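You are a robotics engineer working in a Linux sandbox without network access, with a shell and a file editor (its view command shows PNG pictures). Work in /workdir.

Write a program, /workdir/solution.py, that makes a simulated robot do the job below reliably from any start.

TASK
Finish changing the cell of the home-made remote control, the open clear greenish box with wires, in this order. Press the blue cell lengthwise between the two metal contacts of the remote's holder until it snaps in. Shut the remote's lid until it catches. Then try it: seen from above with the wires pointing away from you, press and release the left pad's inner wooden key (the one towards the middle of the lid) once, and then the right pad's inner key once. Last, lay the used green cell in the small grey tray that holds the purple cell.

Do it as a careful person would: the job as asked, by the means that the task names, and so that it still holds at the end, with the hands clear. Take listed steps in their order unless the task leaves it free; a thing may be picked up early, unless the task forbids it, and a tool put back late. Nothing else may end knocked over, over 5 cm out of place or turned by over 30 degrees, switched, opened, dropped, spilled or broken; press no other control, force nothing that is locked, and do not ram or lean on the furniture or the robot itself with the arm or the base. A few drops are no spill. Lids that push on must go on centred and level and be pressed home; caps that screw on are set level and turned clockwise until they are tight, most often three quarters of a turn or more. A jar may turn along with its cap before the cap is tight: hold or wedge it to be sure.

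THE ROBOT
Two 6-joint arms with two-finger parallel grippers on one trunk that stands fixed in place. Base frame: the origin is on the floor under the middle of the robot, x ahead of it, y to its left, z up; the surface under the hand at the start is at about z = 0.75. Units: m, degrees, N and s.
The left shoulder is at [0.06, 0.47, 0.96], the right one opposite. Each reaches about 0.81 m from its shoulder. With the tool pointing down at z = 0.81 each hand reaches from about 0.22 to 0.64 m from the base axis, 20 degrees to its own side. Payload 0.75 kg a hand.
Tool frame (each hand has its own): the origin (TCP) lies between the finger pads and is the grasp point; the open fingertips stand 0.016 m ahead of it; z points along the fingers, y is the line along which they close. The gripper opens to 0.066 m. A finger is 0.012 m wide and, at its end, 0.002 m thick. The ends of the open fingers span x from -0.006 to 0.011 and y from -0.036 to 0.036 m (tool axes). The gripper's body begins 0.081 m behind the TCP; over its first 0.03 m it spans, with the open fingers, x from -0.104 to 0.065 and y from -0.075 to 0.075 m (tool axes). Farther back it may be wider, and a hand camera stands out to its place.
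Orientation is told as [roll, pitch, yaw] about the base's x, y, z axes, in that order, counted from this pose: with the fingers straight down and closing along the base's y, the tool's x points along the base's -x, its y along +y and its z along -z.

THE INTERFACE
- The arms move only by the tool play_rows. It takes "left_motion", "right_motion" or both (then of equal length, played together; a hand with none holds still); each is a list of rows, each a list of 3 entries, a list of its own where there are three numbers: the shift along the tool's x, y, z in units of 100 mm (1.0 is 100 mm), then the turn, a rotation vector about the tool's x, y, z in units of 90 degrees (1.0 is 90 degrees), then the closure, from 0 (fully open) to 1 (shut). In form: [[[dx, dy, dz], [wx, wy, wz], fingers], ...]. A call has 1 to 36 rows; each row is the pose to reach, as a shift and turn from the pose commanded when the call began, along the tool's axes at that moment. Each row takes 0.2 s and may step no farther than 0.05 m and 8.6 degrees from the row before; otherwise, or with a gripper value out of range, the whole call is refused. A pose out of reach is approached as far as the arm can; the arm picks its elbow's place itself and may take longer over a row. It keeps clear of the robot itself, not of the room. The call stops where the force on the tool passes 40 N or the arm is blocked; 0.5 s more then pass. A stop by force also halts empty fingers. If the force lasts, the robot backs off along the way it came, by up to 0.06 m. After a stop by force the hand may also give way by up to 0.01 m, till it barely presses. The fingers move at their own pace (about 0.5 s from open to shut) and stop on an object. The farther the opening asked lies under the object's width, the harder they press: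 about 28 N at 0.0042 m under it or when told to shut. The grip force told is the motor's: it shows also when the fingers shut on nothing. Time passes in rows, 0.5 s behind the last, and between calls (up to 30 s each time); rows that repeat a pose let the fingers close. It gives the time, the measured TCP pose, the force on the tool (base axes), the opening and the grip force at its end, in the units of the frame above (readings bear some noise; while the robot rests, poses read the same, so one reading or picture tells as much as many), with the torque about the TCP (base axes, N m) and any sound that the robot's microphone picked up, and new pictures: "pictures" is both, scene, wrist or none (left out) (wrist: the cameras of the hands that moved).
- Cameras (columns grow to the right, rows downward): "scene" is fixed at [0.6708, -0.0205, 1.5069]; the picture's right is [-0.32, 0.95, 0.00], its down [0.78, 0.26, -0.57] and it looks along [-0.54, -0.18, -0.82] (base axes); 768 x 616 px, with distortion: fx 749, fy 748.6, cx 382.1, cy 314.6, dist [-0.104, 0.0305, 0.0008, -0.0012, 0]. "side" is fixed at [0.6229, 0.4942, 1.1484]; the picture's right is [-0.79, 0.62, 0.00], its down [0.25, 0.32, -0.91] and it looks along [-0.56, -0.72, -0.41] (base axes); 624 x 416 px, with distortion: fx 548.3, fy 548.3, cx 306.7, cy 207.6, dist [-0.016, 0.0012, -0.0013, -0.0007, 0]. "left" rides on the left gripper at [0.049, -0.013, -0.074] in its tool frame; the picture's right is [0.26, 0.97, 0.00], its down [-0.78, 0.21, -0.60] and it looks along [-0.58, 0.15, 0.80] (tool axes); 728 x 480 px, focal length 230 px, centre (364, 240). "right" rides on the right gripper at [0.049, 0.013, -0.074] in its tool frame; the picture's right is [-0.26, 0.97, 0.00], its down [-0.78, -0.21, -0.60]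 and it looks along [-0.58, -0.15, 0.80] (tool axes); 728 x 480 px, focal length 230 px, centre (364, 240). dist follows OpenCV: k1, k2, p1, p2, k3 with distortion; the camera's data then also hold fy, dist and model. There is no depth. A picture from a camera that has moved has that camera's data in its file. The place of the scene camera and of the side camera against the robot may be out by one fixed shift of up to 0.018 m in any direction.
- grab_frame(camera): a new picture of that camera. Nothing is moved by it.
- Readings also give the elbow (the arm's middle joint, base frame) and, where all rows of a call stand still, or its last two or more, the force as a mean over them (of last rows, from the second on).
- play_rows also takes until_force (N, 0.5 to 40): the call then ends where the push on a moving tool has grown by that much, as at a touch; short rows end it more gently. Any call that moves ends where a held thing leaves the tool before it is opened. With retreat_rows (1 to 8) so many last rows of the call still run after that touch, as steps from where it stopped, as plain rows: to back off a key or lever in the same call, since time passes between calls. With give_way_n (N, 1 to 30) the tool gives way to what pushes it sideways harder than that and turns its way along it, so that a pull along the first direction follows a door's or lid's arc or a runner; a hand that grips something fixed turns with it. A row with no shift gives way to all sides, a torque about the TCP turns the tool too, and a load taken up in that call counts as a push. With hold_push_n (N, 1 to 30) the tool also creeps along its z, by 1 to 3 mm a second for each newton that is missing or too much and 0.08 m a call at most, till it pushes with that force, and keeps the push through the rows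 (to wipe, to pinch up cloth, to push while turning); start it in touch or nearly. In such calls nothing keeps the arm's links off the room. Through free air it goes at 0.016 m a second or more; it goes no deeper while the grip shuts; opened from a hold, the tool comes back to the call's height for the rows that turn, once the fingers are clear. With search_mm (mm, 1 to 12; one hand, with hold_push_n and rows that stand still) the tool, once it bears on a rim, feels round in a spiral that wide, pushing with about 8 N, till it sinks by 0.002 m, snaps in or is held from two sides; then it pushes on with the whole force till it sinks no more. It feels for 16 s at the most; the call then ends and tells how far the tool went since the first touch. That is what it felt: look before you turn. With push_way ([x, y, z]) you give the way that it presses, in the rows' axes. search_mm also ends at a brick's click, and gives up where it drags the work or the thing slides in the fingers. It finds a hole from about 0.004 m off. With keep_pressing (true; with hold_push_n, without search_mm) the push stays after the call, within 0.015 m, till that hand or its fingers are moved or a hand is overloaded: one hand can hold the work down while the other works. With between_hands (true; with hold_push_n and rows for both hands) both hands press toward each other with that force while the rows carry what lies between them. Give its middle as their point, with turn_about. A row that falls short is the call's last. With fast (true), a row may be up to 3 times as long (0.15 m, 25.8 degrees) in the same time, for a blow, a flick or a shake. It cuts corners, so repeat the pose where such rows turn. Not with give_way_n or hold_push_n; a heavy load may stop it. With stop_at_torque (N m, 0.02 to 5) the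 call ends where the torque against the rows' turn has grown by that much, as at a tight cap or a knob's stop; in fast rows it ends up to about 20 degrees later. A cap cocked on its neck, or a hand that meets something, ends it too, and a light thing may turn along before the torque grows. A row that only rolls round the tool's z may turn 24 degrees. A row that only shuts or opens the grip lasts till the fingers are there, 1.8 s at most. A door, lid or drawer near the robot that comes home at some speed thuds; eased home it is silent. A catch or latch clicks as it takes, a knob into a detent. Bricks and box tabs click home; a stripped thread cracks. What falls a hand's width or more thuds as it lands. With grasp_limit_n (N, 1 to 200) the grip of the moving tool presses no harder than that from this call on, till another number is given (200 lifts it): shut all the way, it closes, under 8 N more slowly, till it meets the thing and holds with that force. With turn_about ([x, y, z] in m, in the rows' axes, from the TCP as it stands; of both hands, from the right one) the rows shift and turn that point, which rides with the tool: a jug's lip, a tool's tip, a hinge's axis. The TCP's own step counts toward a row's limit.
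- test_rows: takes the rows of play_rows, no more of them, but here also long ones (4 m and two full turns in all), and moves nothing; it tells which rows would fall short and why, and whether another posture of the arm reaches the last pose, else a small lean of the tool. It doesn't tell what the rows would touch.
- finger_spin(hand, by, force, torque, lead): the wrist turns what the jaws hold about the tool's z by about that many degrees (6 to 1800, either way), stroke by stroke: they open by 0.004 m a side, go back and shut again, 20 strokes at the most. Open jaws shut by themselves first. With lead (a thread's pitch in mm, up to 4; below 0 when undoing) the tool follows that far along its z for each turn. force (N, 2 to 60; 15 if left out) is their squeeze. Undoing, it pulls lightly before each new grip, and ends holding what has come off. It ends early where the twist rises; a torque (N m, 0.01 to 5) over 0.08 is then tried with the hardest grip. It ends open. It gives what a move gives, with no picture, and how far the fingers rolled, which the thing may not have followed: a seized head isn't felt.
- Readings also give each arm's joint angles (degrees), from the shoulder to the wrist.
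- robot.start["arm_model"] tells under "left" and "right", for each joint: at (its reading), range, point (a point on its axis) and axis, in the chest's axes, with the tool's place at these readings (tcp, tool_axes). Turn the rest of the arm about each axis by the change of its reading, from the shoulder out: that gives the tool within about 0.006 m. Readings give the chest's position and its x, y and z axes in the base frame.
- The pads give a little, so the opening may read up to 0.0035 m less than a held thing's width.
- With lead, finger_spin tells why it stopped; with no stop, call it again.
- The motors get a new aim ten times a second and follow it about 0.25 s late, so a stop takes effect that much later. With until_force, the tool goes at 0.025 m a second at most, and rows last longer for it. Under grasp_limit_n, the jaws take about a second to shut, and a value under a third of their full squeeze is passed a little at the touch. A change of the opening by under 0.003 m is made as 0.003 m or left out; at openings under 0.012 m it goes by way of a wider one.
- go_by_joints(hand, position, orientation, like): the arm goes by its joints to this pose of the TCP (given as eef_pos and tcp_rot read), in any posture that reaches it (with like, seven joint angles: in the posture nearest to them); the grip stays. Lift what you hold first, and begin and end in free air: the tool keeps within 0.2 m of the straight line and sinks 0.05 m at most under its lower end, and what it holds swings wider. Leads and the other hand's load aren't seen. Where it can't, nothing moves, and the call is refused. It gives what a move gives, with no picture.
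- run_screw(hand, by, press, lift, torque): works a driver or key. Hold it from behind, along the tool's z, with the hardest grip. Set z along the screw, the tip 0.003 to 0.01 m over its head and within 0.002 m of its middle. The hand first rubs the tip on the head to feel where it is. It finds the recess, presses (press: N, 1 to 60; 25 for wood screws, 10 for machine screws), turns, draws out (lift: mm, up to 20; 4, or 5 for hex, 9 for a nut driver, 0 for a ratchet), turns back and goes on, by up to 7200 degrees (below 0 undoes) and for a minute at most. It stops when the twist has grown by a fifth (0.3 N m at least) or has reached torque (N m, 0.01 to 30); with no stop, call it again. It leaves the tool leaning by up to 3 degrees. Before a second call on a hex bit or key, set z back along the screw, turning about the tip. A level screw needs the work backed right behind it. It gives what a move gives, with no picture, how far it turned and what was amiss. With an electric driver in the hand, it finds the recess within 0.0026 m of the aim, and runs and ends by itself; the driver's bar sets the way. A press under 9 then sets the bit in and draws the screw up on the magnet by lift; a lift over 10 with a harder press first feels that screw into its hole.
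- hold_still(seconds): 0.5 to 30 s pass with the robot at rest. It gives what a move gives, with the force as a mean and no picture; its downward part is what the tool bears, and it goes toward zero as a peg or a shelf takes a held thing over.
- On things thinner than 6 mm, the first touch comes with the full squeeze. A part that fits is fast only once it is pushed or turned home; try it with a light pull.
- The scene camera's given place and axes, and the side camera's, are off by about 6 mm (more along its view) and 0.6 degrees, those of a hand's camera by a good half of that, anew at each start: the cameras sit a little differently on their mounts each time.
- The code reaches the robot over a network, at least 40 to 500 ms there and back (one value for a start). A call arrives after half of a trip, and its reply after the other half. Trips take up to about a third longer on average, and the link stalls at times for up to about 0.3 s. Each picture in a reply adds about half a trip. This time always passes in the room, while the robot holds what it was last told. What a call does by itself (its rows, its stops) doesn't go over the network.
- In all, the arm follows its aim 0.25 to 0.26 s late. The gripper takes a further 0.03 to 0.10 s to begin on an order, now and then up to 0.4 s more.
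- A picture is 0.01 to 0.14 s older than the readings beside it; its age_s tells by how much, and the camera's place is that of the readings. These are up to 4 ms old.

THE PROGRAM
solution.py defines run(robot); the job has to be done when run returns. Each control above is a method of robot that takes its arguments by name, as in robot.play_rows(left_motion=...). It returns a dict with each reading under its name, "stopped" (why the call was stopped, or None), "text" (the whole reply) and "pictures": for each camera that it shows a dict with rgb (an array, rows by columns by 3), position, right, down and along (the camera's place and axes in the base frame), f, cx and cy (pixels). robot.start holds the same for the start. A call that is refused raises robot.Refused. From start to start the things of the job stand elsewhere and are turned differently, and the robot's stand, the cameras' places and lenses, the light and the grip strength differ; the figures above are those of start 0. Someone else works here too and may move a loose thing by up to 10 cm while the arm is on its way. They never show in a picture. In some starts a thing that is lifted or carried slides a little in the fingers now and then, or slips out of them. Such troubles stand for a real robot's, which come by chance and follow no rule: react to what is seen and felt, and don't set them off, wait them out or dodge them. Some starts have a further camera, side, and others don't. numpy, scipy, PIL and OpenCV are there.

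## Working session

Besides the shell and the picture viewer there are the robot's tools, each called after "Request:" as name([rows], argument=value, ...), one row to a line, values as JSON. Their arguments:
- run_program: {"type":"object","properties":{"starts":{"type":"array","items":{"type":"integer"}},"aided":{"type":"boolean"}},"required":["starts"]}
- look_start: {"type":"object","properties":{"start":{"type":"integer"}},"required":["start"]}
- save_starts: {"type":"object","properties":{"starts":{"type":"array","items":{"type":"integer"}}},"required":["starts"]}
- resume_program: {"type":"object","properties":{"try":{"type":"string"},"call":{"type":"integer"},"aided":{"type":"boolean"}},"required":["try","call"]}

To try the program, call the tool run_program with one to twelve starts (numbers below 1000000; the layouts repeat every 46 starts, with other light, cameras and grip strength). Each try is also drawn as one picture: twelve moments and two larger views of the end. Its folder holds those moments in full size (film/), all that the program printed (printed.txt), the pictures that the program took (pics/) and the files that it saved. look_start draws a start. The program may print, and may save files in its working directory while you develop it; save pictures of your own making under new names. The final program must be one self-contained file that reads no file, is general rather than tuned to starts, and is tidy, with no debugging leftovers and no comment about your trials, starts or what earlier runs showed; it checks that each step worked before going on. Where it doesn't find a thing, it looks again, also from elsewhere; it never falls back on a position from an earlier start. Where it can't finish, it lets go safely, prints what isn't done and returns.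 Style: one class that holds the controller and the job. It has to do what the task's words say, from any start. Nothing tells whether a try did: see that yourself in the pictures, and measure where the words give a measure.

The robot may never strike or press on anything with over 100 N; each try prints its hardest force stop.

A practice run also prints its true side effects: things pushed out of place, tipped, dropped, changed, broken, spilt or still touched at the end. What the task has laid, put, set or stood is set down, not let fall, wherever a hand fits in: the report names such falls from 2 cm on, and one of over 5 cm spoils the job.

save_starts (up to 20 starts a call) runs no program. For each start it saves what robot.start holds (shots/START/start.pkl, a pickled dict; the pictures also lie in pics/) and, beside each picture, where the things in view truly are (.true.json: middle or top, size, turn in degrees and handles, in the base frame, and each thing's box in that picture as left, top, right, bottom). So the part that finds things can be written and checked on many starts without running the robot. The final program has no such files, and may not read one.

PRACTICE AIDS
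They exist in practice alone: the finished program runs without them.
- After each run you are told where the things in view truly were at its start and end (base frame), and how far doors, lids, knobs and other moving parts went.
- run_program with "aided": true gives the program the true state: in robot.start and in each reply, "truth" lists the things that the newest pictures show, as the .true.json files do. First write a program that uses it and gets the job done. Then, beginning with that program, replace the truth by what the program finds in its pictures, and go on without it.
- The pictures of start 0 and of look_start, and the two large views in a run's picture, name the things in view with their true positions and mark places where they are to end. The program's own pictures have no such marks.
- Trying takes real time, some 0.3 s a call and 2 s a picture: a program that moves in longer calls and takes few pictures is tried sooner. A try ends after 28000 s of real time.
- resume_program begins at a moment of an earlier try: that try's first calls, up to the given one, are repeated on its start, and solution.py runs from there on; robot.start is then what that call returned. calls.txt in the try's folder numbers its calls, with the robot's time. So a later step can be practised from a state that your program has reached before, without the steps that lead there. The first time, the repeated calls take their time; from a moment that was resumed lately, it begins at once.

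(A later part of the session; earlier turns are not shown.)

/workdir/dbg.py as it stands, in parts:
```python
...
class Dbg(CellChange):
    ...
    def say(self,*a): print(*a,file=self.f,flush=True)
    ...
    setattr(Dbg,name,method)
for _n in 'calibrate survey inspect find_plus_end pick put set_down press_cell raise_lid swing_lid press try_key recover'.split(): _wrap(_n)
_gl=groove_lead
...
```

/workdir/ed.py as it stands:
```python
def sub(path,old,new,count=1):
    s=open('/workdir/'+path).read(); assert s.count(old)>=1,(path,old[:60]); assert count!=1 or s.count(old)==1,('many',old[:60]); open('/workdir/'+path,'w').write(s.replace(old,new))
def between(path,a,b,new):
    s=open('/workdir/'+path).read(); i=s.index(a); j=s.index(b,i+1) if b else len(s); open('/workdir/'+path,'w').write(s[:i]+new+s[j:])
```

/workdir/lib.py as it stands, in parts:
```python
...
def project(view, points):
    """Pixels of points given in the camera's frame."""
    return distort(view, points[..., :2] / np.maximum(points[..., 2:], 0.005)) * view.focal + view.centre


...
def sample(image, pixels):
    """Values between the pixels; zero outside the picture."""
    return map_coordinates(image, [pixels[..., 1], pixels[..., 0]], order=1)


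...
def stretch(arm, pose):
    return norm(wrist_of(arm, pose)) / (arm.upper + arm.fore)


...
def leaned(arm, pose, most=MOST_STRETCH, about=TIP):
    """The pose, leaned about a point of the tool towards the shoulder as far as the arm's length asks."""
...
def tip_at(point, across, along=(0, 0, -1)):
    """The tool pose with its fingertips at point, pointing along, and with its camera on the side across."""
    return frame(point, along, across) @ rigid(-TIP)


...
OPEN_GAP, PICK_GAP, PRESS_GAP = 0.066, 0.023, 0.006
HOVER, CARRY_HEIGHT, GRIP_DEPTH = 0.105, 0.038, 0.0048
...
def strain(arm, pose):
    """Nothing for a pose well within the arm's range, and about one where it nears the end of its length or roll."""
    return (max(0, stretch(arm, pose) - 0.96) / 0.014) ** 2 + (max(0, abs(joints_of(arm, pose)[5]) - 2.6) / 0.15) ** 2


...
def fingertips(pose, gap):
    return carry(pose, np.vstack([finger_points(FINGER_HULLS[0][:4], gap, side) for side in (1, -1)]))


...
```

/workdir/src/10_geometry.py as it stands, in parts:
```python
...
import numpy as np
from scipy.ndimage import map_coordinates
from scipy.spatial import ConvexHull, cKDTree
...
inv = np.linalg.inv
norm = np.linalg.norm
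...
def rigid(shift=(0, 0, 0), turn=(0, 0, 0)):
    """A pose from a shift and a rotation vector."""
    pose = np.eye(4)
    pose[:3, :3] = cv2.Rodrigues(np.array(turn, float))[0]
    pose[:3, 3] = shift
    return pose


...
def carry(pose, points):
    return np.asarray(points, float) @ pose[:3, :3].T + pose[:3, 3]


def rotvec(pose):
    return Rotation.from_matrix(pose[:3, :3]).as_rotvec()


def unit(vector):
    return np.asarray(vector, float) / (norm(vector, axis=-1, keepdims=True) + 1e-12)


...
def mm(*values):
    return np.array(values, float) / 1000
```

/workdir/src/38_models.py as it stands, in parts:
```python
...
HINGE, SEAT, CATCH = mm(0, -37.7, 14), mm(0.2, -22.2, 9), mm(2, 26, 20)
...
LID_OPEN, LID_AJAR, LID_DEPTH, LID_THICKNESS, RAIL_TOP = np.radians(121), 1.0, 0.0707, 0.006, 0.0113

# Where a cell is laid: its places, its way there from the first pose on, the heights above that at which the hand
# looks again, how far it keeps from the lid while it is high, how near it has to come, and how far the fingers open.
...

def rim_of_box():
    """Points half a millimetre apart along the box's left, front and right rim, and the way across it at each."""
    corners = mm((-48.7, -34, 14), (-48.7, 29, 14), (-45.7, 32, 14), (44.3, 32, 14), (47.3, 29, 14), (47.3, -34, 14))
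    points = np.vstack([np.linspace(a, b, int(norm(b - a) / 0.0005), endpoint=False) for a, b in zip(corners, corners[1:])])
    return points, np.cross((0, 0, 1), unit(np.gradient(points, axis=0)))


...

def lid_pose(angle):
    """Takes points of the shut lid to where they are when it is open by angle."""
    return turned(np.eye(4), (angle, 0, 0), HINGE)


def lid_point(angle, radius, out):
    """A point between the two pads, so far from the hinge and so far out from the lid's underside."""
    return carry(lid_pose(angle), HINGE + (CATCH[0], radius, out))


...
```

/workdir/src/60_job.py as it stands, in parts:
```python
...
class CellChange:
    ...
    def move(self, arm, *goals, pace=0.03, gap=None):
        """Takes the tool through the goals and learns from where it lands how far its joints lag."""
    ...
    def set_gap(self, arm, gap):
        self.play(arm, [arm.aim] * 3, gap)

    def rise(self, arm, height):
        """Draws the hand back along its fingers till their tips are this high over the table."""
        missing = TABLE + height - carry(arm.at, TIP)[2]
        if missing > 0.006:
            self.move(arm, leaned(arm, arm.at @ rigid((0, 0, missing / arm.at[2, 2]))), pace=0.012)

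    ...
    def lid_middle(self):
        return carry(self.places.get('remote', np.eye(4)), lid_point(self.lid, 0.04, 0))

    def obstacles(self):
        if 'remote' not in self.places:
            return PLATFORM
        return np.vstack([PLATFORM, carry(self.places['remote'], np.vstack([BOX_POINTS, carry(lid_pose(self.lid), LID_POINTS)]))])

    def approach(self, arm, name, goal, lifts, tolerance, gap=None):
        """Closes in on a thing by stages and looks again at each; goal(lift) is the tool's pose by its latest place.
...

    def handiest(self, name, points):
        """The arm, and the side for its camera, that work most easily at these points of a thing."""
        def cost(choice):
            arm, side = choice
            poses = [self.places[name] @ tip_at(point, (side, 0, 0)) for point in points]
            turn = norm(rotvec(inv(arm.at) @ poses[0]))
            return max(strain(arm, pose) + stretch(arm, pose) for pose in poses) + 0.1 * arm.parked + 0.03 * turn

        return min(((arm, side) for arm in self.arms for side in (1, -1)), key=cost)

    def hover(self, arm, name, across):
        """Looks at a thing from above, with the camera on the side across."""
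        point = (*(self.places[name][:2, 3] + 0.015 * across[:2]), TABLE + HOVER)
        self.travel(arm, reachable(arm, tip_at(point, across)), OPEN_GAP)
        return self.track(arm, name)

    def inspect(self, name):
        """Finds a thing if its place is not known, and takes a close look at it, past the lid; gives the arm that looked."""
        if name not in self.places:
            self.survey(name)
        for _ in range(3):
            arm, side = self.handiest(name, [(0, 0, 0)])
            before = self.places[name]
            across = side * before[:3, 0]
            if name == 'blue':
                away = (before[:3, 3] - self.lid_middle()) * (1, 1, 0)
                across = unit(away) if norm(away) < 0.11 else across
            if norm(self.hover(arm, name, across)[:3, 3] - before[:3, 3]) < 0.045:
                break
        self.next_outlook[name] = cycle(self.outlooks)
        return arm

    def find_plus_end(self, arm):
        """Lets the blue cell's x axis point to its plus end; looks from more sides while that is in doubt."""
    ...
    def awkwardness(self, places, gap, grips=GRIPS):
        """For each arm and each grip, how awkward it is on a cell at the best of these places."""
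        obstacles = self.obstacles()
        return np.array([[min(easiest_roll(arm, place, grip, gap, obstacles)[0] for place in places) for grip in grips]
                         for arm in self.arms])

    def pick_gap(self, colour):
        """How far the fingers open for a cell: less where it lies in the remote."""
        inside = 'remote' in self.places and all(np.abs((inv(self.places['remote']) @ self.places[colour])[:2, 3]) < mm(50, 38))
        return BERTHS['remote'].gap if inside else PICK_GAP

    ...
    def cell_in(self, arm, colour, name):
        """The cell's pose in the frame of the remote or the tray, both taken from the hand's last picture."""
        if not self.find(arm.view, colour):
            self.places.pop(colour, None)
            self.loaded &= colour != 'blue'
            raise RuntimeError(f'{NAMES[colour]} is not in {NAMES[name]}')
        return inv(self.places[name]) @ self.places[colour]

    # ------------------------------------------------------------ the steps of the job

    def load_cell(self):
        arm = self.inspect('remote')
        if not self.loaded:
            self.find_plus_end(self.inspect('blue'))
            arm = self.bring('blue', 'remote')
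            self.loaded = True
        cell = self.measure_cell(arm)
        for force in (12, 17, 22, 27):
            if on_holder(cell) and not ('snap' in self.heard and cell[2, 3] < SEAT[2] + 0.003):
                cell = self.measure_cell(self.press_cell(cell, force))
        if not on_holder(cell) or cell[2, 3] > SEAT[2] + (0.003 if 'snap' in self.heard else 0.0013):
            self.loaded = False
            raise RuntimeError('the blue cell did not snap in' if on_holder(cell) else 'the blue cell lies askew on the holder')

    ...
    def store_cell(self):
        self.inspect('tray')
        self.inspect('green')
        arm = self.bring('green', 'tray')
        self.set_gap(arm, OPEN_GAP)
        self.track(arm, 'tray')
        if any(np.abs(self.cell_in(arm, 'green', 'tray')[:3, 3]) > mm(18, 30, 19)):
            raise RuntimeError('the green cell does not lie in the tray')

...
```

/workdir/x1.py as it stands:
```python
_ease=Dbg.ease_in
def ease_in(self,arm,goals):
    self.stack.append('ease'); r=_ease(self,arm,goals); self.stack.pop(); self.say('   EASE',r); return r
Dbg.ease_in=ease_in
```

```bash
cd /workdir; python - <<'E'
from ed import *
between('src/38_models.py','def rim_of_box(','def lid_pose(','''def leads_over(view, place, ridges):
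    """Points where a lead lies across these pale ridges of a thing; it shows as a dark or coloured gap in them."""
    gaps, lines = [], [np.linspace(a, b, int(norm(b - a) / 0.0005)) for a, b in ridges]
    for points in lines:
        across = np.outer(mm(-0.8, -0.4, 0, 0.4, 0.8), np.cross((0, 0, 1), unit(points[-1] - points[0])))
        pixels = project(view, carry(inv(view.pose) @ place, points[:, None] + across))
        pale = uniform_filter1d(sample(view.rgb[..., :2].min(2), pixels).max(1), 5)
        gaps.append(np.c_[points, pale][sample(view.free, pixels).min(1) > 0.99])
    gaps = np.vstack(gaps)
    return gaps[gaps[:, 3] < 0.52 * np.median(gaps[:, 3]), :3]


''')
sub('src/10_geometry.py',"import map_coordinates","import map_coordinates, uniform_filter1d")
sub('src/38_models.py',"# Where a cell is laid:","""# The ridges that no lead may cross, the point from which a lead is drawn away, and the height and gap at which it is pinched.
CLEARINGS = {
    'remote': SimpleNamespace(
        ridges=[mm((x, y, 14), (to_x, to_y, 14)) for x, y, to_x, to_y in (
            (-48.7, -34, -48.7, 30), (-46, 32, -8, 32), (10, 32, 45, 32), (47.3, 30, 47.3, -34))],
        source=mm(0, -15, 14), inward=0.012, height=0.0155, gap=0.062),
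    'tray': SimpleNamespace(
        ridges=[mm((-27, y, 8), (27, y, 8)) for y in (-11.3, 11.3)], source=mm(0, 0, 8), inward=0, height=0.01, gap=0.025)}

# Where a cell is laid:""")
between('src/60_job.py','    def handiest(','    def hover(','''    def handiest(self, name, points, across=(1, 0, 0)):
        """The arm that works most easily at these points of a thing, and the side for its camera: across or opposite."""
        def cost(choice):
            arm, side = choice
            poses = [self.places[name] @ tip_at(point, side) for point in points]
            turn = norm(rotvec(inv(arm.at) @ poses[0]))
            return max(strain(arm, pose) + stretch(arm, pose) for pose in poses) + 0.1 * arm.parked + 0.03 * turn

        return min(((arm, np.multiply(sign, across)) for arm in self.arms for sign in (1, -1)), key=cost)

''')
sub('src/60_job.py',"across = side * before[:3, 0]","across = before[:3, :3] @ side")
sub('src/60_job.py',"(side, 0, 0)","side",3)
sub('src/60_job.py',"    # ------------------------------------------------------------ the steps of the job\n",'''    # ------------------------------------------------------------ making room

    def clear_leads(self, name):
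        """Looks at the remote or the tray and takes off the leads that lie in the way; gives the arm that looked."""
        for left in range(4, -1, -1):
            arm = self.inspect(name)
            crossings = leads_over(arm.view, self.places[name], CLEARINGS[name].ridges)
            if len(crossings) < 4 or not left:
                return arm
            self.pull_lead(name, crossings)

    def pull_lead(self, name, crossings):
        """Pinches a lead between its crossings and lays it down beside the thing."""
        clearing = CLEARINGS[name]
        middle = (crossings.min(0) + crossings.max(0)) / 2
        way = unit(middle - clearing.source)
        grip = (middle - clearing.inward * way) * (1, 1, 0) + (0, 0, clearing.height)
        arm, side = self.handiest(name, [grip, grip + 0.06 * way], np.cross((0, 0, 1), way))

        def goal(lift, out=0.0):
            pose = leaned(arm, self.places[name] @ tip_at(grip + out * way + (0, 0, lift), side))
            low = fingertips(inv(self.places[name]) @ pose, clearing.gap)[:, 2].min()
            return rigid((clearing.height + lift - low) * self.places[name][:3, 2]) @ pose

        self.approach(arm, name, goal, (0.06, 0.03, 0.012, 0), mm(4, 4, 1), clearing.gap)
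        self.set_gap(arm, 0)
        self.move(arm, goal(0.012), goal(0.012, 0.06), goal(-0.003, 0.065), pace=0.006)
        self.set_gap(arm, 0.02)
        self.rise(arm, HOVER)

    def uncover_cell(self):
        """Draws the remote forward by its holder while its open lid keeps the hand from the blue cell."""
        for _ in range(2):
            under = norm((self.places['blue'][:3, 3] - self.lid_middle())[:2]) < 0.07
            if not under or self.pick_gap('blue') < PICK_GAP or self.awkwardness([self.places['blue']], PICK_GAP).min() < 3:
                return
            arm, side = self.handiest('remote', [SEAT])

            def goal(lift, ahead=0.0):
                return leaned(arm, self.places['remote'] @ tip_at(SEAT + (0, ahead, lift - 0.003), side))

            self.approach(arm, 'remote', goal, (0.06, 0.03, 0.012, 0), mm(5, 3, 2), 0)
            self.move(arm, goal(0, 0.035), goal(0, 0.03), pace=0.004)
            self.rise(arm, HOVER)
            self.inspect('remote')
            self.inspect('blue')

    # ------------------------------------------------------------ the steps of the job
''')
sub('src/60_job.py',"""        arm = self.inspect('remote')
        if not self.loaded:
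            self.find_plus_end(self.inspect('blue'))
""","""        arm = self.clear_leads('remote')
        if not self.loaded:
            self.inspect('blue')
            self.uncover_cell()
            self.find_plus_end(self.looker)
""")
sub('src/60_job.py',"""        if 'remote' not in self.places:
            self.inspect('remote')
        arm, side = self.handiest('remote', [lid_point(LID_OPEN""","""        self.clear_leads('remote')
        arm, side = self.handiest('remote', [lid_point(LID_OPEN""")
sub('src/60_job.py',"        self.inspect('tray')\n","        self.clear_leads('tray')\n")
sub('src/60_job.py',"""            self.inspect('blue')
            self.uncover_cell()
            self.find_plus_end(self.looker)
""","""            self.find_plus_end(self.uncover_cell())
""")
between('src/60_job.py','    def uncover_cell(',"            arm, side = self.handiest('remote', [SEAT])",'''    def uncover_cell(self):
        """Looks at the blue cell, and draws the remote forward while its lid is in the way; gives the arm that looked."""
        for left in range(2, -1, -1):
            arm, cell = self.inspect('blue'), self.places['blue']
            under = self.pick_gap('blue') == PICK_GAP and norm((cell[:3, 3] - self.lid_middle())[:2]) < 0.07
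            if not (left and under and self.awkwardness([cell], PICK_GAP).min() > 3):
                return arm
''')
sub('src/60_job.py',"            self.inspect('remote')\n            self.inspect('blue')\n","            self.inspect('remote')\n")
sub('dbg.py',"'calibrate survey","'pull_lead uncover_cell calibrate survey")
open('x1.py','a').write('''_lo=leads_over
def leads_over(*a):
    r=_lo(*a)
    if len(r): J.say('   LEADS',len(r),r.min(0)[:2]*1e3,r.max(0)[:2]*1e3)
    return r
''')
E
./build.sh dbg.py x1.py; grep -n "side" src/60_job.py | grep -v "arm.side" | cut -c1-170
```

```text
20:                name=name, side=np.sign(shoulder[1]), shoulder=shoulder, upper=norm(elbow - shoulder), fore=norm(wrist - elbow),
23:        self.outlooks = [(camera, None) for camera in ('scene', 'side') if camera in start['pictures']]
237:        """The arm that works most easily at these points of a thing, and the side for its camera: across or opposite."""
239:            arm, side = choice
240:            poses = [self.places[name] @ tip_at(point, side) for point in points]
247:        """Looks at a thing from above, with the camera on the side across."""
257:            arm, side = self.handiest(name, [(0, 0, 0)])
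259:            across = before[:3, :3] @ side
269:        """Lets the blue cell's x axis point to its plus end; looks from more sides while that is in doubt."""
309:        inside = 'remote' in self.places and all(np.abs((inv(self.places['remote']) @ self.places[colour])[:2, 3]) < mm(50, 38))
310:        return BERTHS['remote'].gap if inside else PICK_GAP
351:            aside = rigid(np.multiply(berth.lead, lift > 0.02))
352:            pose = self.places[name] @ aside @ holding(target @ step, rigid((0, 0, lift)) @ inv(arm.held.cell), roll)
429:        """Pinches a lead between its crossings and lays it down beside the thing."""
434:        arm, side = self.handiest(name, [grip, grip + 0.06 * way], np.cross((0, 0, 1), way))
437:            pose = leaned(arm, self.places[name] @ tip_at(grip + out * way + (0, 0, lift), side))
454:            arm, side = self.handiest('remote', [SEAT])
457:                return leaned(arm, self.places['remote'] @ tip_at(SEAT + (0, ahead, lift - 0.003), side))
481:        """The blue cell's pose in the remote, from two pictures taken side by side."""
511:        arm, side = self.handiest('remote', [lid_point(LID_OPEN, 0.06, 0.01), CATCH])
512:        self.raise_lid(arm, side)
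513:        self.swing_lid(arm, side)
515:            heard = self.press(arm, side, CATCH, force)
523:    def raise_lid(self, arm, side):
525:        end = self.places['remote'] @ lid_pose(np.radians(80)) @ tip_at(HINGE + mm(2, 36, 3), side, (0, -1, 0))
542:    def swing_lid(self, arm, side):
545:            return leaned(arm, self.places['remote'] @ tip_at(lid_point(np.radians(angle), 0.06, 0.01) + (0, 0, lift), side))
558:    def press(self, arm, side, point, force):
562:            pose = leaned(arm, place @ tip_at(point + (0, 0, lift), side), PRESS_STRETCH)
573:        arm, side = self.handiest('remote', list(INNER_KEYS.values()))
575:            if 'click' in self.press(arm, side, INNER_KEYS[pad], force):
```

Request:
run_program(starts=[1,9,22,28,12,31,7], aided=true)

```text
start 1: the program ran to its end; ended at 458 s after 276 calls; force stops 0; side effects: none; picture: runs/016_start1/film.png
truly, at the start (base frame, m): remote control middle [0.603, 0.1, 0.76], turned -55.0 degrees; remote control lid middle [0.552, 0.066, 0.792], turned to 120.2 degrees (shut 0.0, open 125.0); left pad inner key middle [0.536, 0.076, 0.795], slid to -0.0 (shut 0.0, open 0.002); right pad inner key middle [0.559, 0.043, 0.797], slid to -0.0 (shut 0.0, open 0.002); lithium cell middle [0.371, 0.071, 0.757], turned 175.0 degrees; cell tray top [0.44, 0.15, 0.753], turned -90.0 degrees; craft stick offcut middle [0.475, 0.352, 0.751], turned 10.0 degrees; lithium cell middle [0.464, 0.15, 0.761], turned -89.0 degrees; cell tray middle [0.44, 0.15, 0.757], turned -90.0 degrees; lithium cell middle [0.4, -0.12, 0.757], turned -90.0 degrees; left pad outer key middle [0.52, 0.099, 0.797], slid to -0.0 (shut 0.0, open 0.002); craft stick middle [0.54, 0.316,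 0.751], turned -82.0 degrees; craft stick middle [0.54, 0.235, 0.751], turned -87.0 degrees; craft stick middle [0.547, 0.262, 0.751], turned -80.0 degrees; left pad forward key middle [0.522, 0.083, 0.808], slid to -0.0 (shut 0.0, open 0.002); craft stick middle [0.554, 0.289, 0.751], turned -87.0 degrees
truly, at the end (base frame, m): remote control middle [0.611, 0.105, 0.76], turned -56.0 degrees; remote control lid middle [0.61, 0.105, 0.77], turned to -0.0 degrees (shut 0.0, open 125.0); left pad inner key middle [0.605, 0.123, 0.775], slid to -0.0 (shut 0.0, open 0.002); right pad inner key middle [0.629, 0.09, 0.775], slid to -0.0 (shut 0.0, open 0.002); lithium cell middle [0.44, 0.15, 0.761], turned 90.0 degrees; cell tray top [0.44, 0.15, 0.753], turned -90.0 degrees; wire snippet middle [0.465, -0.419, 0.751], turned -20.0 degrees; craft stick offcut middle [0.475, 0.352, 0.751], turned 10.0 degrees; spare motor middle [0.49, -0.46, 0.758], turned -110.0 degrees; spare motor middle [0.485, -0.36, 0.758], turned -30.0 degrees; craft stick offcut middle [0.475, 0.55, 0.751], turned -18.0 degrees; wire snippet middle [0.51, -0.329, 0.751], turned -70.0 degrees; solder coil middle [0.54, -0.39, 0.754], turned -90.0 degrees; cardboard plate middle [0.55, 0.44, 0.751], turned -86.0 degrees; craft stick middle [0.54, 0.316, 0.751], turned -82.0 degrees; pliers middle [0.505, -0.632, 0.756], turned -78.0 degrees
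truly, parts that move: remote control lid turns from 0 (shut) to 125 (open) degrees: 120.2 at the start, -0 to 124.5 on the way, -0 at the end; left pad inner key slides from 0 (shut) to 2 (open) mm: -0 at the start, -0 to -0 on the way, -0 at the end; right pad inner key slides from 0 (shut) to 2 (open) mm: -0 at the start, -0 to -0 on the way, -0 at the end; left pad outer key slides from 0 (shut) to 2 (open) mm: -0 at the start, -0 to -0 on the way, -0 at the end; left pad forward key slides from 0 (shut) to 2 (open) mm: -0 at the start, -0 to -0 on the way, -0 at the end; right pad forward key slides from 0 (shut) to 2 (open) mm: -0 at the start, -0 to -0 on the way, -0 at the end; right pad reverse key slides from 0 (shut) to 2 (open) mm: -0 at the start, -0 to -0 on the way, -0 at the end; left pad reverse key slides from 0 (shut) to 2 (open) mm: -0 at the start, -0 to -0 on the way, -0 at the end
Setback: the blue cell did not snap in.
Setback: the left arm was stopped (stopped in row 6 (left hand): the held thing left the tool; the commanded pose is now the measured one).
The job is done.

start 9: the program ran to its end; ended at 350 s after 211 calls; force stops 0; side effects: none; picture: runs/016_start9/film.png
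truly, at the start (base frame, m): remote control middle [0.496, 0.001, 0.76], turned 97.0 degrees; remote control lid middle [0.557, 0.007, 0.792], turned to 120.3 degrees (shut 0.0, open 125.0); left pad inner key middle [0.567, -0.01, 0.795], slid to -0.0 (shut 0.0, open 0.002); right pad inner key middle [0.562, 0.031, 0.797], slid to -0.0 (shut 0.0, open 0.002); lithium cell middle [0.27, -0.059, 0.757], turned 41.0 degrees; cell tray top [0.34, 0.05, 0.753], turned -90.0 degrees; blue and red wire middle [0.388, 0.054, 0.762]; green and black wire middle [0.39, 0.054, 0.761]; near gear motor middle [0.439, 0.085, 0.755], turned -62.0 degrees; craft stick middle [0.44, 0.135, 0.751], turned -87.0 degrees; near gear motor flag middle [0.459, 0.095, 0.755], turned to 0.0 degrees (shut 0.0, open 360.0); lithium cell middle [0.364, 0.05, 0.761], turned -89.0 degrees; near small motor middle [0.445, 0.065, 0.758], turned -80.0 degrees; near small motor flag middle [0.45, 0.066, 0.758], turned to -0.0 degrees (shut 0.0, open 360.0); craft stick middle [0.447, 0.162, 0.751], turned -80.0 degrees; craft stick middle [0.454, 0.189, 0.751], turned -87.0 degrees
truly, at the end (base frame, m): remote control middle [0.471, 0.007, 0.76], turned 82.0 degrees; remote control lid middle [0.472, 0.006, 0.77], turned to -0.0 degrees (shut 0.0, open 125.0); left pad inner key middle [0.464, -0.011, 0.775], slid to -0.0 (shut 0.0, open 0.002); right pad inner key middle [0.467, 0.03, 0.775], slid to -0.0 (shut 0.0, open 0.002); lithium cell middle [0.337, 0.047, 0.761], turned 93.0 degrees; cell tray top [0.338, 0.046, 0.753], turned -87.0 degrees; craft stick offcut middle [0.375, 0.45, 0.751], turned -18.0 degrees; spare motor middle [0.385, -0.46, 0.758], turned -30.0 degrees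; solder coil middle [0.44, -0.49, 0.754], turned -90.0 degrees; spare motor middle [0.39, -0.56, 0.758], turned -110.0 degrees; cardboard plate middle [0.45, 0.34, 0.751], turned -86.0 degrees; cardboard plate middle [0.45, 0.52, 0.751], turned -97.0 degrees; craft stick offcut middle [0.375, 0.252, 0.751], turned 10.0 degrees; brass tip cleaner middle [0.525, -0.465, 0.761], turned -90.0 degrees; craft stick offcut middle [0.525, 0.435, 0.751], turned -75.0 degrees; craft stick middle [0.44, 0.216, 0.751], turned -82.0 degrees
truly, parts that move: remote control lid turns from 0 (shut) to 125 (open) degrees: 120.3 at the start, -0 to 125 on the way, -0 at the end; left pad inner key slides from 0 (shut) to 2 (open) mm: -0 at the start, -0 to -0 on the way, -0 at the end; right pad inner key slides from 0 (shut) to 2 (open) mm: -0 at the start, -0 to -0 on the way, -0 at the end; near gear motor flag turns from 0 (shut) to 360 (open) degrees: 0 at the start, 0 to 0 on the way, 0 at the end; near small motor flag turns from 0 (shut) to 360 (open) degrees: -0 at the start, -0 to 53261.9 on the way, 53261.9 at the end; glue gun switch turns from -13 (shut) to 13 (open) degrees: -13 at the start, -13 to -13 on the way, -13 at the end; far gear motor flag turns from 0 (shut) to 360 (open) degrees: -0 at the start, -0 to -0 on the way, -0 at the end; far small motor flag turns from 0 (shut) to 360 (open) degrees: -6 at the start, -6 to 28626.9 on the way, 28604.9 at the end
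The job is done.

start 22: the program ran to its end; ended at 385 s after 233 calls; force stops 0; side effects: none; picture: runs/016_start22/film.png
truly, at the start (base frame, m): remote control middle [0.399, 0.014, 0.779], turned 56.0 degrees; remote control lid middle [0.456, -0.025, 0.773], turned to 122.2 degrees (shut 0.0, open 125.0); left pad inner key middle [0.453, -0.044, 0.771], slid to -0.0 (shut 0.0, open 0.002); right pad inner key middle [0.477, -0.011, 0.773], slid to -0.0 (shut 0.0, open 0.002); lithium cell middle [0.303, 0.083, 0.757], turned -96.0 degrees; cell tray top [0.39, 0.15, 0.753], turned -90.0 degrees; lithium cell middle [0.414, 0.15, 0.761], turned -89.0 degrees; cell tray middle [0.39, 0.15, 0.757], turned -90.0 degrees; craft stick middle [0.49, 0.235, 0.751], turned -87.0 degrees; blue and red wire middle [0.425, 0.036, 0.765]; green and black wire middle [0.421, 0.036, 0.764]; craft stick middle [0.497, 0.262, 0.751], turned -80.0 degrees; near small motor flag middle [0.402, 0.03, 0.758], turned to -5.7 degrees (shut 0.0, open 360.0); near small motor middle [0.401, 0.025, 0.758], turned -9.0 degrees; craft stick middle [0.504, 0.289, 0.751], turned -87.0 degrees; craft stick offcut middle [0.425, 0.352, 0.751], turned 10.0 degrees
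truly, at the end (base frame, m): remote control middle [0.386, 0.048, 0.772], turned 47.0 degrees; remote control lid middle [0.388, 0.044, 0.781], turned to -0.0 degrees (shut 0.0, open 125.0); left pad inner key middle [0.373, 0.034, 0.787], slid to -0.0 (shut 0.0, open 0.002); right pad inner key middle [0.399, 0.065, 0.789], slid to -0.0 (shut 0.0, open 0.002); lithium cell middle [0.392, 0.148, 0.761], turned -92.0 degrees; cell tray top [0.39, 0.15, 0.753], turned -90.0 degrees; craft stick offcut middle [0.425, 0.352, 0.751], turned 10.0 degrees; spare motor middle [0.44, -0.46, 0.758], turned -110.0 degrees; spare motor middle [0.435, -0.36, 0.758], turned -30.0 degrees; spare motor shaft middle [0.444, -0.344, 0.758], turned to -0.0 degrees (shut 0.0, open 360.0); craft stick offcut middle [0.425, 0.55, 0.751], turned -18.0 degrees; wire snippet middle [0.46, -0.329, 0.751], turned -70.0 degrees; cardboard plate middle [0.5, 0.44, 0.751], turned -86.0 degrees; solder coil middle [0.49, -0.39, 0.754], turned -90.0 degrees; craft stick middle [0.49, 0.316, 0.751], turned -82.0 degrees; craft stick middle [0.504, 0.289, 0.751], turned -87.0 degrees
truly, parts that move: remote control lid turns from 0 (shut) to 125 (open) degrees: 122.2 at the start, -0 to 125 on the way, -0 at the end; left pad inner key slides from 0 (shut) to 2 (open) mm: -0 at the start, -0 to -0 on the way, -0 at the end; right pad inner key slides from 0 (shut) to 2 (open) mm: -0 at the start, -0 to -0 on the way, -0 at the end; near small motor flag turns from 0 (shut) to 360 (open) degrees: -5.7 at the start, -5.7 to 60596.8 on the way, 60596.8 at the end; left pad outer key slides from 0 (shut) to 2 (open) mm: -0 at the start, -0 to -0 on the way, -0 at the end; left pad forward key slides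 from 0 (shut) to 2 (open) mm: -0 at the start, -0 to -0 on the way, -0 at the end; left pad reverse key slides from 0 (shut) to 2 (open) mm: -0 at the start, -0 to -0 on the way, -0 at the end; right pad forward key slides from 0 (shut) to 2 (open) mm: -0 at the start, -0 to -0 on the way, -0 at the end
The job is done.

start 28: the program ran to its end; ended at 429 s after 281 calls; force stops 0; side effects: none; picture: runs/016_start28/film.png
truly, at the start (base frame, m): remote control middle [0.599, 0.108, 0.76], turned -125.0 degrees; remote control lid middle [0.549, 0.144, 0.792], turned to 120.2 degrees (shut 0.0, open 125.0); left pad inner key middle [0.553, 0.163, 0.795], slid to -0.0 (shut 0.0, open 0.002); right pad inner key middle [0.529, 0.13, 0.797], slid to -0.0 (shut 0.0, open 0.002); lithium cell middle [0.343, 0.08, 0.757], turned -52.0 degrees; cell tray top [0.44, 0.15, 0.753], turned -90.0 degrees; lithium cell middle [0.4, -0.12, 0.757], turned -90.0 degrees; craft stick offcut middle [0.475, 0.352, 0.751], turned 10.0 degrees; left pad forward key middle [0.555, 0.178, 0.808], slid to -0.0 (shut 0.0, open 0.002); craft stick middle [0.54, 0.316, 0.751], turned -82.0 degrees; craft stick middle [0.547, 0.262, 0.751], turned -80.0 degrees; craft stick middle [0.554, 0.289, 0.751], turned -87.0 degrees; left pad outer key middle [0.568, 0.186, 0.797], slid to -0.0 (shut 0.0, open 0.002); craft stick middle [0.54, 0.235, 0.751], turned -87.0 degrees; right pad forward key middle [0.516, 0.123, 0.809], slid to -0.0 (shut 0.0, open 0.002); lithium cell middle [0.464, 0.15, 0.761], turned -89.0 degrees
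truly, at the end (base frame, m): remote control middle [0.332, -0.025, 0.76], turned -151.0 degrees; remote control lid middle [0.303, 0.031, 0.79], turned to 125.0 degrees (shut 0.0, open 125.0); left pad inner key middle [0.314, 0.046, 0.793], slid to -0.0 (shut 0.0, open 0.002); right pad inner key middle [0.278, 0.028, 0.794], slid to -0.0 (shut 0.0, open 0.002); lithium cell middle [0.343, 0.08, 0.757], turned -52.0 degrees; cell tray top [0.44, 0.15, 0.753], turned -90.0 degrees; spare motor middle [0.485, -0.36, 0.758], turned -30.0 degrees; spare motor middle [0.49, -0.46, 0.758], turned -110.0 degrees; craft stick offcut middle [0.475, 0.352, 0.751], turned 10.0 degrees; craft stick offcut middle [0.475, 0.55, 0.751], turned -18.0 degrees; solder coil middle [0.54, -0.39, 0.754], turned -90.0 degrees; cardboard plate middle [0.55, 0.44, 0.751], turned -86.0 degrees; craft stick middle [0.54, 0.316, 0.751], turned -82.0 degrees; pliers middle [0.504, -0.632, 0.756], turned -78.0 degrees; craft stick middle [0.554, 0.289, 0.751], turned -87.0 degrees; craft stick middle [0.547, 0.262, 0.751], turned -80.0 degrees
truly, parts that move: remote control lid turns from 0 (shut) to 125 (open) degrees: 120.2 at the start, 120.2 to 125 on the way, 125 at the end; left pad inner key slides from 0 (shut) to 2 (open) mm: -0 at the start, -0 to -0 on the way, -0 at the end; right pad inner key slides from 0 (shut) to 2 (open) mm: -0 at the start, -0 to -0 on the way, -0 at the end; left pad forward key slides from 0 (shut) to 2 (open) mm: -0 at the start, -0 to -0 on the way, -0 at the end; left pad outer key slides from 0 (shut) to 2 (open) mm: -0 at the start, -0 to -0 on the way, -0 at the end; right pad forward key slides from 0 (shut) to 2 (open) mm: -0 at the start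, -0 to -0 on the way, -0 at the end; right pad outer key slides from 0 (shut) to 2 (open) mm: -0 at the start, -0 to -0 on the way, -0 at the end; right pad reverse key slides from 0 (shut) to 2 (open) mm: -0 at the start, -0 to -0 on the way, -0 at the end
Setback: the blue cell lies askew on the holder.
Setback: the blue cell lies askew on the holder.
Setback: the hand did not settle at the blue cell.
Setback: the hand did not settle at the blue cell.
Setback: the blue cell has left the fingers.
Setback: the remote is not where it was.
Not done: press the blue cell into the holder; shut the lid; press the left pad's inner key; press the right pad's inner key; lay the green cell in the tray.

start 12: the program ran to its end; ended at 233 s after 175 calls; force stops 0; side effects: none; picture: runs/016_start12/film.png
truly, at the start (base frame, m): remote control middle [0.391, -0.203, 0.76], turned -87.0 degrees; remote control lid middle [0.33, -0.205, 0.792], turned to 120.2 degrees (shut 0.0, open 125.0); left pad inner key middle [0.321, -0.188, 0.795], slid to -0.0 (shut 0.0, open 0.002); right pad inner key middle [0.322, -0.228, 0.797], slid to -0.0 (shut 0.0, open 0.002); lithium cell middle [0.273, -0.023, 0.757], turned 107.0 degrees; cell tray top [0.34, 0.05, 0.753], turned -90.0 degrees; right pad forward key middle [0.316, -0.241, 0.809], slid to -0.0 (shut 0.0, open 0.002); right pad outer key middle [0.324, -0.253, 0.796], slid to -0.0 (shut 0.0, open 0.002); right pad reverse key middle [0.33, -0.24, 0.785], slid to -0.0 (shut 0.0, open 0.002); lithium cell middle [0.364, 0.05, 0.761], turned -89.0 degrees; left pad forward key middle [0.314, -0.175, 0.808], slid to -0.0 (shut 0.0, open 0.002); cell tray middle [0.34, 0.05, 0.757], turned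 -90.0 degrees; near gear motor flag middle [0.421, -0.3, 0.755], turned to 0.0 degrees (shut 0.0, open 360.0); lithium cell middle [0.3, -0.22, 0.757], turned -90.0 degrees; left pad reverse key middle [0.327, -0.173, 0.785], slid to -0.0 (shut 0.0, open 0.002); left pad outer key middle [0.319, -0.16, 0.797], slid to -0.0 (shut 0.0, open 0.002)
truly, at the end (base frame, m): remote control middle [0.43, -0.201, 0.76], turned -90.0 degrees; remote control lid middle [0.429, -0.2, 0.77], turned to -0.0 degrees (shut 0.0, open 125.0); left pad inner key middle [0.435, -0.182, 0.775], slid to -0.0 (shut 0.0, open 0.002); right pad inner key middle [0.437, -0.223, 0.775], slid to -0.0 (shut 0.0, open 0.002); lithium cell middle [0.339, 0.05, 0.761], turned 89.0 degrees; cell tray top [0.34, 0.051, 0.753], turned -90.0 degrees; spare motor middle [0.385, -0.46, 0.758], turned -30.0 degrees; spare motor shaft middle [0.394, -0.444, 0.758], turned to -0.0 degrees (shut 0.0, open 360.0); craft stick offcut middle [0.375, 0.45, 0.751], turned -18.0 degrees; wire snippet middle [0.41, -0.429, 0.751], turned -70.0 degrees; wire snippet middle [0.365, -0.519, 0.751], turned -20.0 degrees; solder coil middle [0.44, -0.49, 0.754], turned -90.0 degrees; spare motor middle [0.39, -0.56, 0.758], turned -110.0 degrees; near gear motor flag middle [0.421, -0.3, 0.755], turned to 0.0 degrees (shut 0.0, open 360.0); cardboard plate middle [0.45, 0.34, 0.751], turned -86.0 degrees; cardboard plate middle [0.45, 0.52, 0.751], turned -97.0 degrees
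truly, parts that move: remote control lid turns from 0 (shut) to 125 (open) degrees: 120.2 at the start, -0 to 123.2 on the way, -0 at the end; left pad inner key slides from 0 (shut) to 2 (open) mm: -0 at the start, -0 to -0 on the way, -0 at the end; right pad inner key slides from 0 (shut) to 2 (open) mm: -0 at the start, -0 to -0 on the way, -0 at the end; right pad forward key slides from 0 (shut) to 2 (open) mm: -0 at the start, -0 to -0 on the way, -0 at the end; right pad outer key slides from 0 (shut) to 2 (open) mm: -0 at the start, -0 to -0 on the way, -0 at the end; right pad reverse key slides from 0 (shut) to 2 (open) mm: -0 at the start, -0 to -0 on the way, -0 at the end; left pad forward key slides from 0 (shut) to 2 (open) mm: -0 at the start, -0 to -0 on the way, -0 at the end; near gear motor flag turns from 0 (shut) to 360 (open) degrees: 0 at the start, 0 to 0 on the way, 0 at the end
The job is done.

start 31: the program ran to its end; ended at 201 s after 84 calls; force stops 1, the hardest at 40 N; side effects: none; picture: runs/016_start31/film.png
truly, at the start (base frame, m): remote control middle [0.465, -0.027, 0.76], turned 110.0 degrees; remote control lid middle [0.523, -0.007, 0.792], turned to 121.1 degrees (shut 0.0, open 125.0); left pad inner key middle [0.537, -0.02, 0.795], slid to -0.0 (shut 0.0, open 0.002); right pad inner key middle [0.523, 0.018, 0.796], slid to -0.0 (shut 0.0, open 0.002); lithium cell middle [0.302, 0.051, 0.757], turned -80.0 degrees; cell tray top [0.39, 0.1, 0.753], turned -90.0 degrees; lithium cell middle [0.414, 0.1, 0.761], turned -89.0 degrees; cell tray middle [0.39, 0.1, 0.757], turned -90.0 degrees; right pad forward key middle [0.526, 0.032, 0.808], slid to -0.0 (shut 0.0, open 0.002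); right pad outer key middle [0.514, 0.041, 0.796], slid to -0.0 (shut 0.0, open 0.002); near small motor flag middle [0.41, -0.007, 0.759], turned to 2.7 degrees (shut 0.0, open 360.0); near small motor middle [0.411, -0.011, 0.76], turned 16.0 degrees; lithium cell middle [0.35, -0.17, 0.757], turned -90.0 degrees; blue and red wire middle [0.313, -0.027, 0.753]; far gear motor middle [0.359, -0.032, 0.755], turned -81.0 degrees; green and black wire middle [0.312, -0.029, 0.753]
truly, at the end (base frame, m): remote control middle [0.465, -0.027, 0.76], turned 110.0 degrees; remote control lid middle [0.523, -0.007, 0.792], turned to 121.1 degrees (shut 0.0, open 125.0); left pad inner key middle [0.537, -0.02, 0.795], slid to -0.0 (shut 0.0, open 0.002); right pad inner key middle [0.523, 0.018, 0.796], slid to -0.0 (shut 0.0, open 0.002); lithium cell middle [0.302, 0.051, 0.757], turned -80.0 degrees; cell tray top [0.39, 0.1, 0.753], turned -90.0 degrees; spare motor middle [0.435, -0.41, 0.758], turned -30.0 degrees; spare motor middle [0.44, -0.51, 0.758], turned -110.0 degrees; craft stick offcut middle [0.425, 0.302, 0.751], turned 10.0 degrees; wire snippet middle [0.46, -0.38, 0.751], turned -70.0 degrees; solder coil middle [0.49, -0.44, 0.754], turned -90.0 degrees; cardboard plate middle [0.5, 0.39, 0.751], turned -86.0 degrees; craft stick middle [0.49, 0.266, 0.751], turned -82.0 degrees; lithium cell middle [0.35, -0.17, 0.757], turned -90.0 degrees; cardboard plate middle [0.5, 0.57, 0.751], turned -97.0 degrees; craft stick middle [0.504, 0.239, 0.751], turned -87.0 degrees
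truly, parts that move: remote control lid turns from 0 (shut) to 125 (open) degrees: 121.1 at the start, 121.1 to 121.1 on the way, 121.1 at the end; left pad inner key slides from 0 (shut) to 2 (open) mm: -0 at the start, -0 to -0 on the way, -0 at the end; right pad inner key slides from 0 (shut) to 2 (open) mm: -0 at the start, -0 to -0 on the way, -0 at the end; right pad forward key slides from 0 (shut) to 2 (open) mm: -0 at the start, -0 to -0 on the way, -0 at the end; right pad outer key slides from 0 (shut) to 2 (open) mm: -0 at the start, -0 to -0 on the way, -0 at the end; near small motor flag turns from 0 (shut) to 360 (open) degrees: 2.7 at the start, 2.7 to 2.7 on the way, 2.7 at the end; far gear motor flag turns from 0 (shut) to 360 (open) degrees: -0 at the start, -0 to -0 on the way, -0 at the end; far small motor flag turns from 0 (shut) to 360 (open) degrees: -0 at the start, -0 to -0 on the way, -0 at the end
Setback: the remote is not where it was.
Setback: the remote is not where it was.
Setback: the right arm was stopped (stopped in row 7 (right hand): the force on the tool passed its limit at 40 N (the readings are from after the stop); the commanded pose is now the measured one).
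Setback: the remote is not where it was.
Setback: the remote is not where it was.
Setback: the remote is not where it was.
Not done: press the blue cell into the holder; shut the lid; press the left pad's inner key; press the right pad's inner key; lay the green cell in the tray.

start 7: the program ran to its end; ended at 515 s after 285 calls; force stops 0; side effects: none; picture: runs/016_start7/film.png
truly, at the start (base frame, m): remote control middle [0.512, 0.024, 0.76], turned 102.0 degrees; remote control lid middle [0.572, 0.037, 0.792], turned to 120.2 degrees (shut 0.0, open 125.0); left pad inner key middle [0.583, 0.021, 0.795], slid to -0.0 (shut 0.0, open 0.002); right pad inner key middle [0.575, 0.061, 0.797], slid to -0.0 (shut 0.0, open 0.002); lithium cell middle [0.324, 0.022, 0.757], turned 74.0 degrees; cell tray top [0.39, 0.05, 0.753], turned -90.0 degrees; blue and red wire middle [0.399, 0.057, 0.768]; green and black wire middle [0.401, 0.057, 0.769]; near gear motor middle [0.447, 0.103, 0.755], turned -57.0 degrees; craft stick offcut middle [0.425, 0.252, 0.751], turned 10.0 degrees; near small motor middle [0.455, 0.084, 0.758], turned -76.0 degrees; near small motor flag middle [0.46, 0.085, 0.758], turned to -0.0 degrees (shut 0.0, open 360.0); lithium cell middle [0.414, 0.05, 0.761], turned -89.0 degrees; craft stick middle [0.49, 0.135, 0.751], turned -87.0 degrees; cell tray middle [0.39, 0.05, 0.757], turned -90.0 degrees; craft stick middle [0.497, 0.162, 0.751], turned -80.0 degrees
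truly, at the end (base frame, m): remote control middle [0.474, -0.005, 0.76], turned 107.0 degrees; remote control lid middle [0.475, -0.005, 0.77], turned to -0.0 degrees (shut 0.0, open 125.0); left pad inner key middle [0.474, -0.024, 0.775], slid to -0.0 (shut 0.0, open 0.002); right pad inner key middle [0.461, 0.014, 0.775], slid to -0.0 (shut 0.0, open 0.002); lithium cell middle [0.333, 0.022, 0.757], turned 78.0 degrees; cell tray top [0.39, 0.031, 0.753], turned -85.0 degrees; craft stick offcut middle [0.425, 0.45, 0.751], turned -18.0 degrees; spare motor middle [0.435, -0.46, 0.758], turned -30.0 degrees; spare motor middle [0.44, -0.56, 0.758], turned -110.0 degrees; solder coil middle [0.49, -0.49, 0.754], turned -90.0 degrees; craft stick offcut middle [0.425, 0.252, 0.751], turned 10.0 degrees; cardboard plate middle [0.5, 0.34, 0.751], turned -86.0 degrees; cardboard plate middle [0.5, 0.52, 0.751], turned -97.0 degrees; brass tip cleaner middle [0.575, -0.465, 0.761], turned -90.0 degrees; craft stick offcut middle [0.575, 0.435, 0.751], turned -75.0 degrees; craft stick middle [0.49, 0.216, 0.751], turned -82.0 degrees
truly, parts that move: remote control lid turns from 0 (shut) to 125 (open) degrees: 120.2 at the start, -0 to 122.8 on the way, -0 at the end; left pad inner key slides from 0 (shut) to 2 (open) mm: -0 at the start, -0 to -0 on the way, -0 at the end; right pad inner key slides from 0 (shut) to 2 (open) mm: -0 at the start, -0 to 0.1 on the way, -0 at the end; near small motor flag turns from 0 (shut) to 360 (open) degrees: -0 at the start, -0 to 57601.9 on the way, 57601.9 at the end; far gear motor flag turns from 0 (shut) to 360 (open) degrees: -0 at the start, -0 to -0 on the way, -0 at the end; right pad forward key slides from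 0 (shut) to 2 (open) mm: -0 at the start, -0 to -0 on the way, -0 at the end; left pad forward key slides from 0 (shut) to 2 (open) mm: -0 at the start, -0 to -0 on the way, -0 at the end; right pad outer key slides from 0 (shut) to 2 (open) mm: -0 at the start, -0 to -0 on the way, -0 at the end
Setback: the green cell is not where it was.
Setback: the green cell is not where it was.
Setback: the green cell is not where it was.
Setback: the green cell is not where it was.
Setback: the green cell is not where it was.
Setback: the green cell is not where it was.
Not done: lay the green cell in the tray.
```

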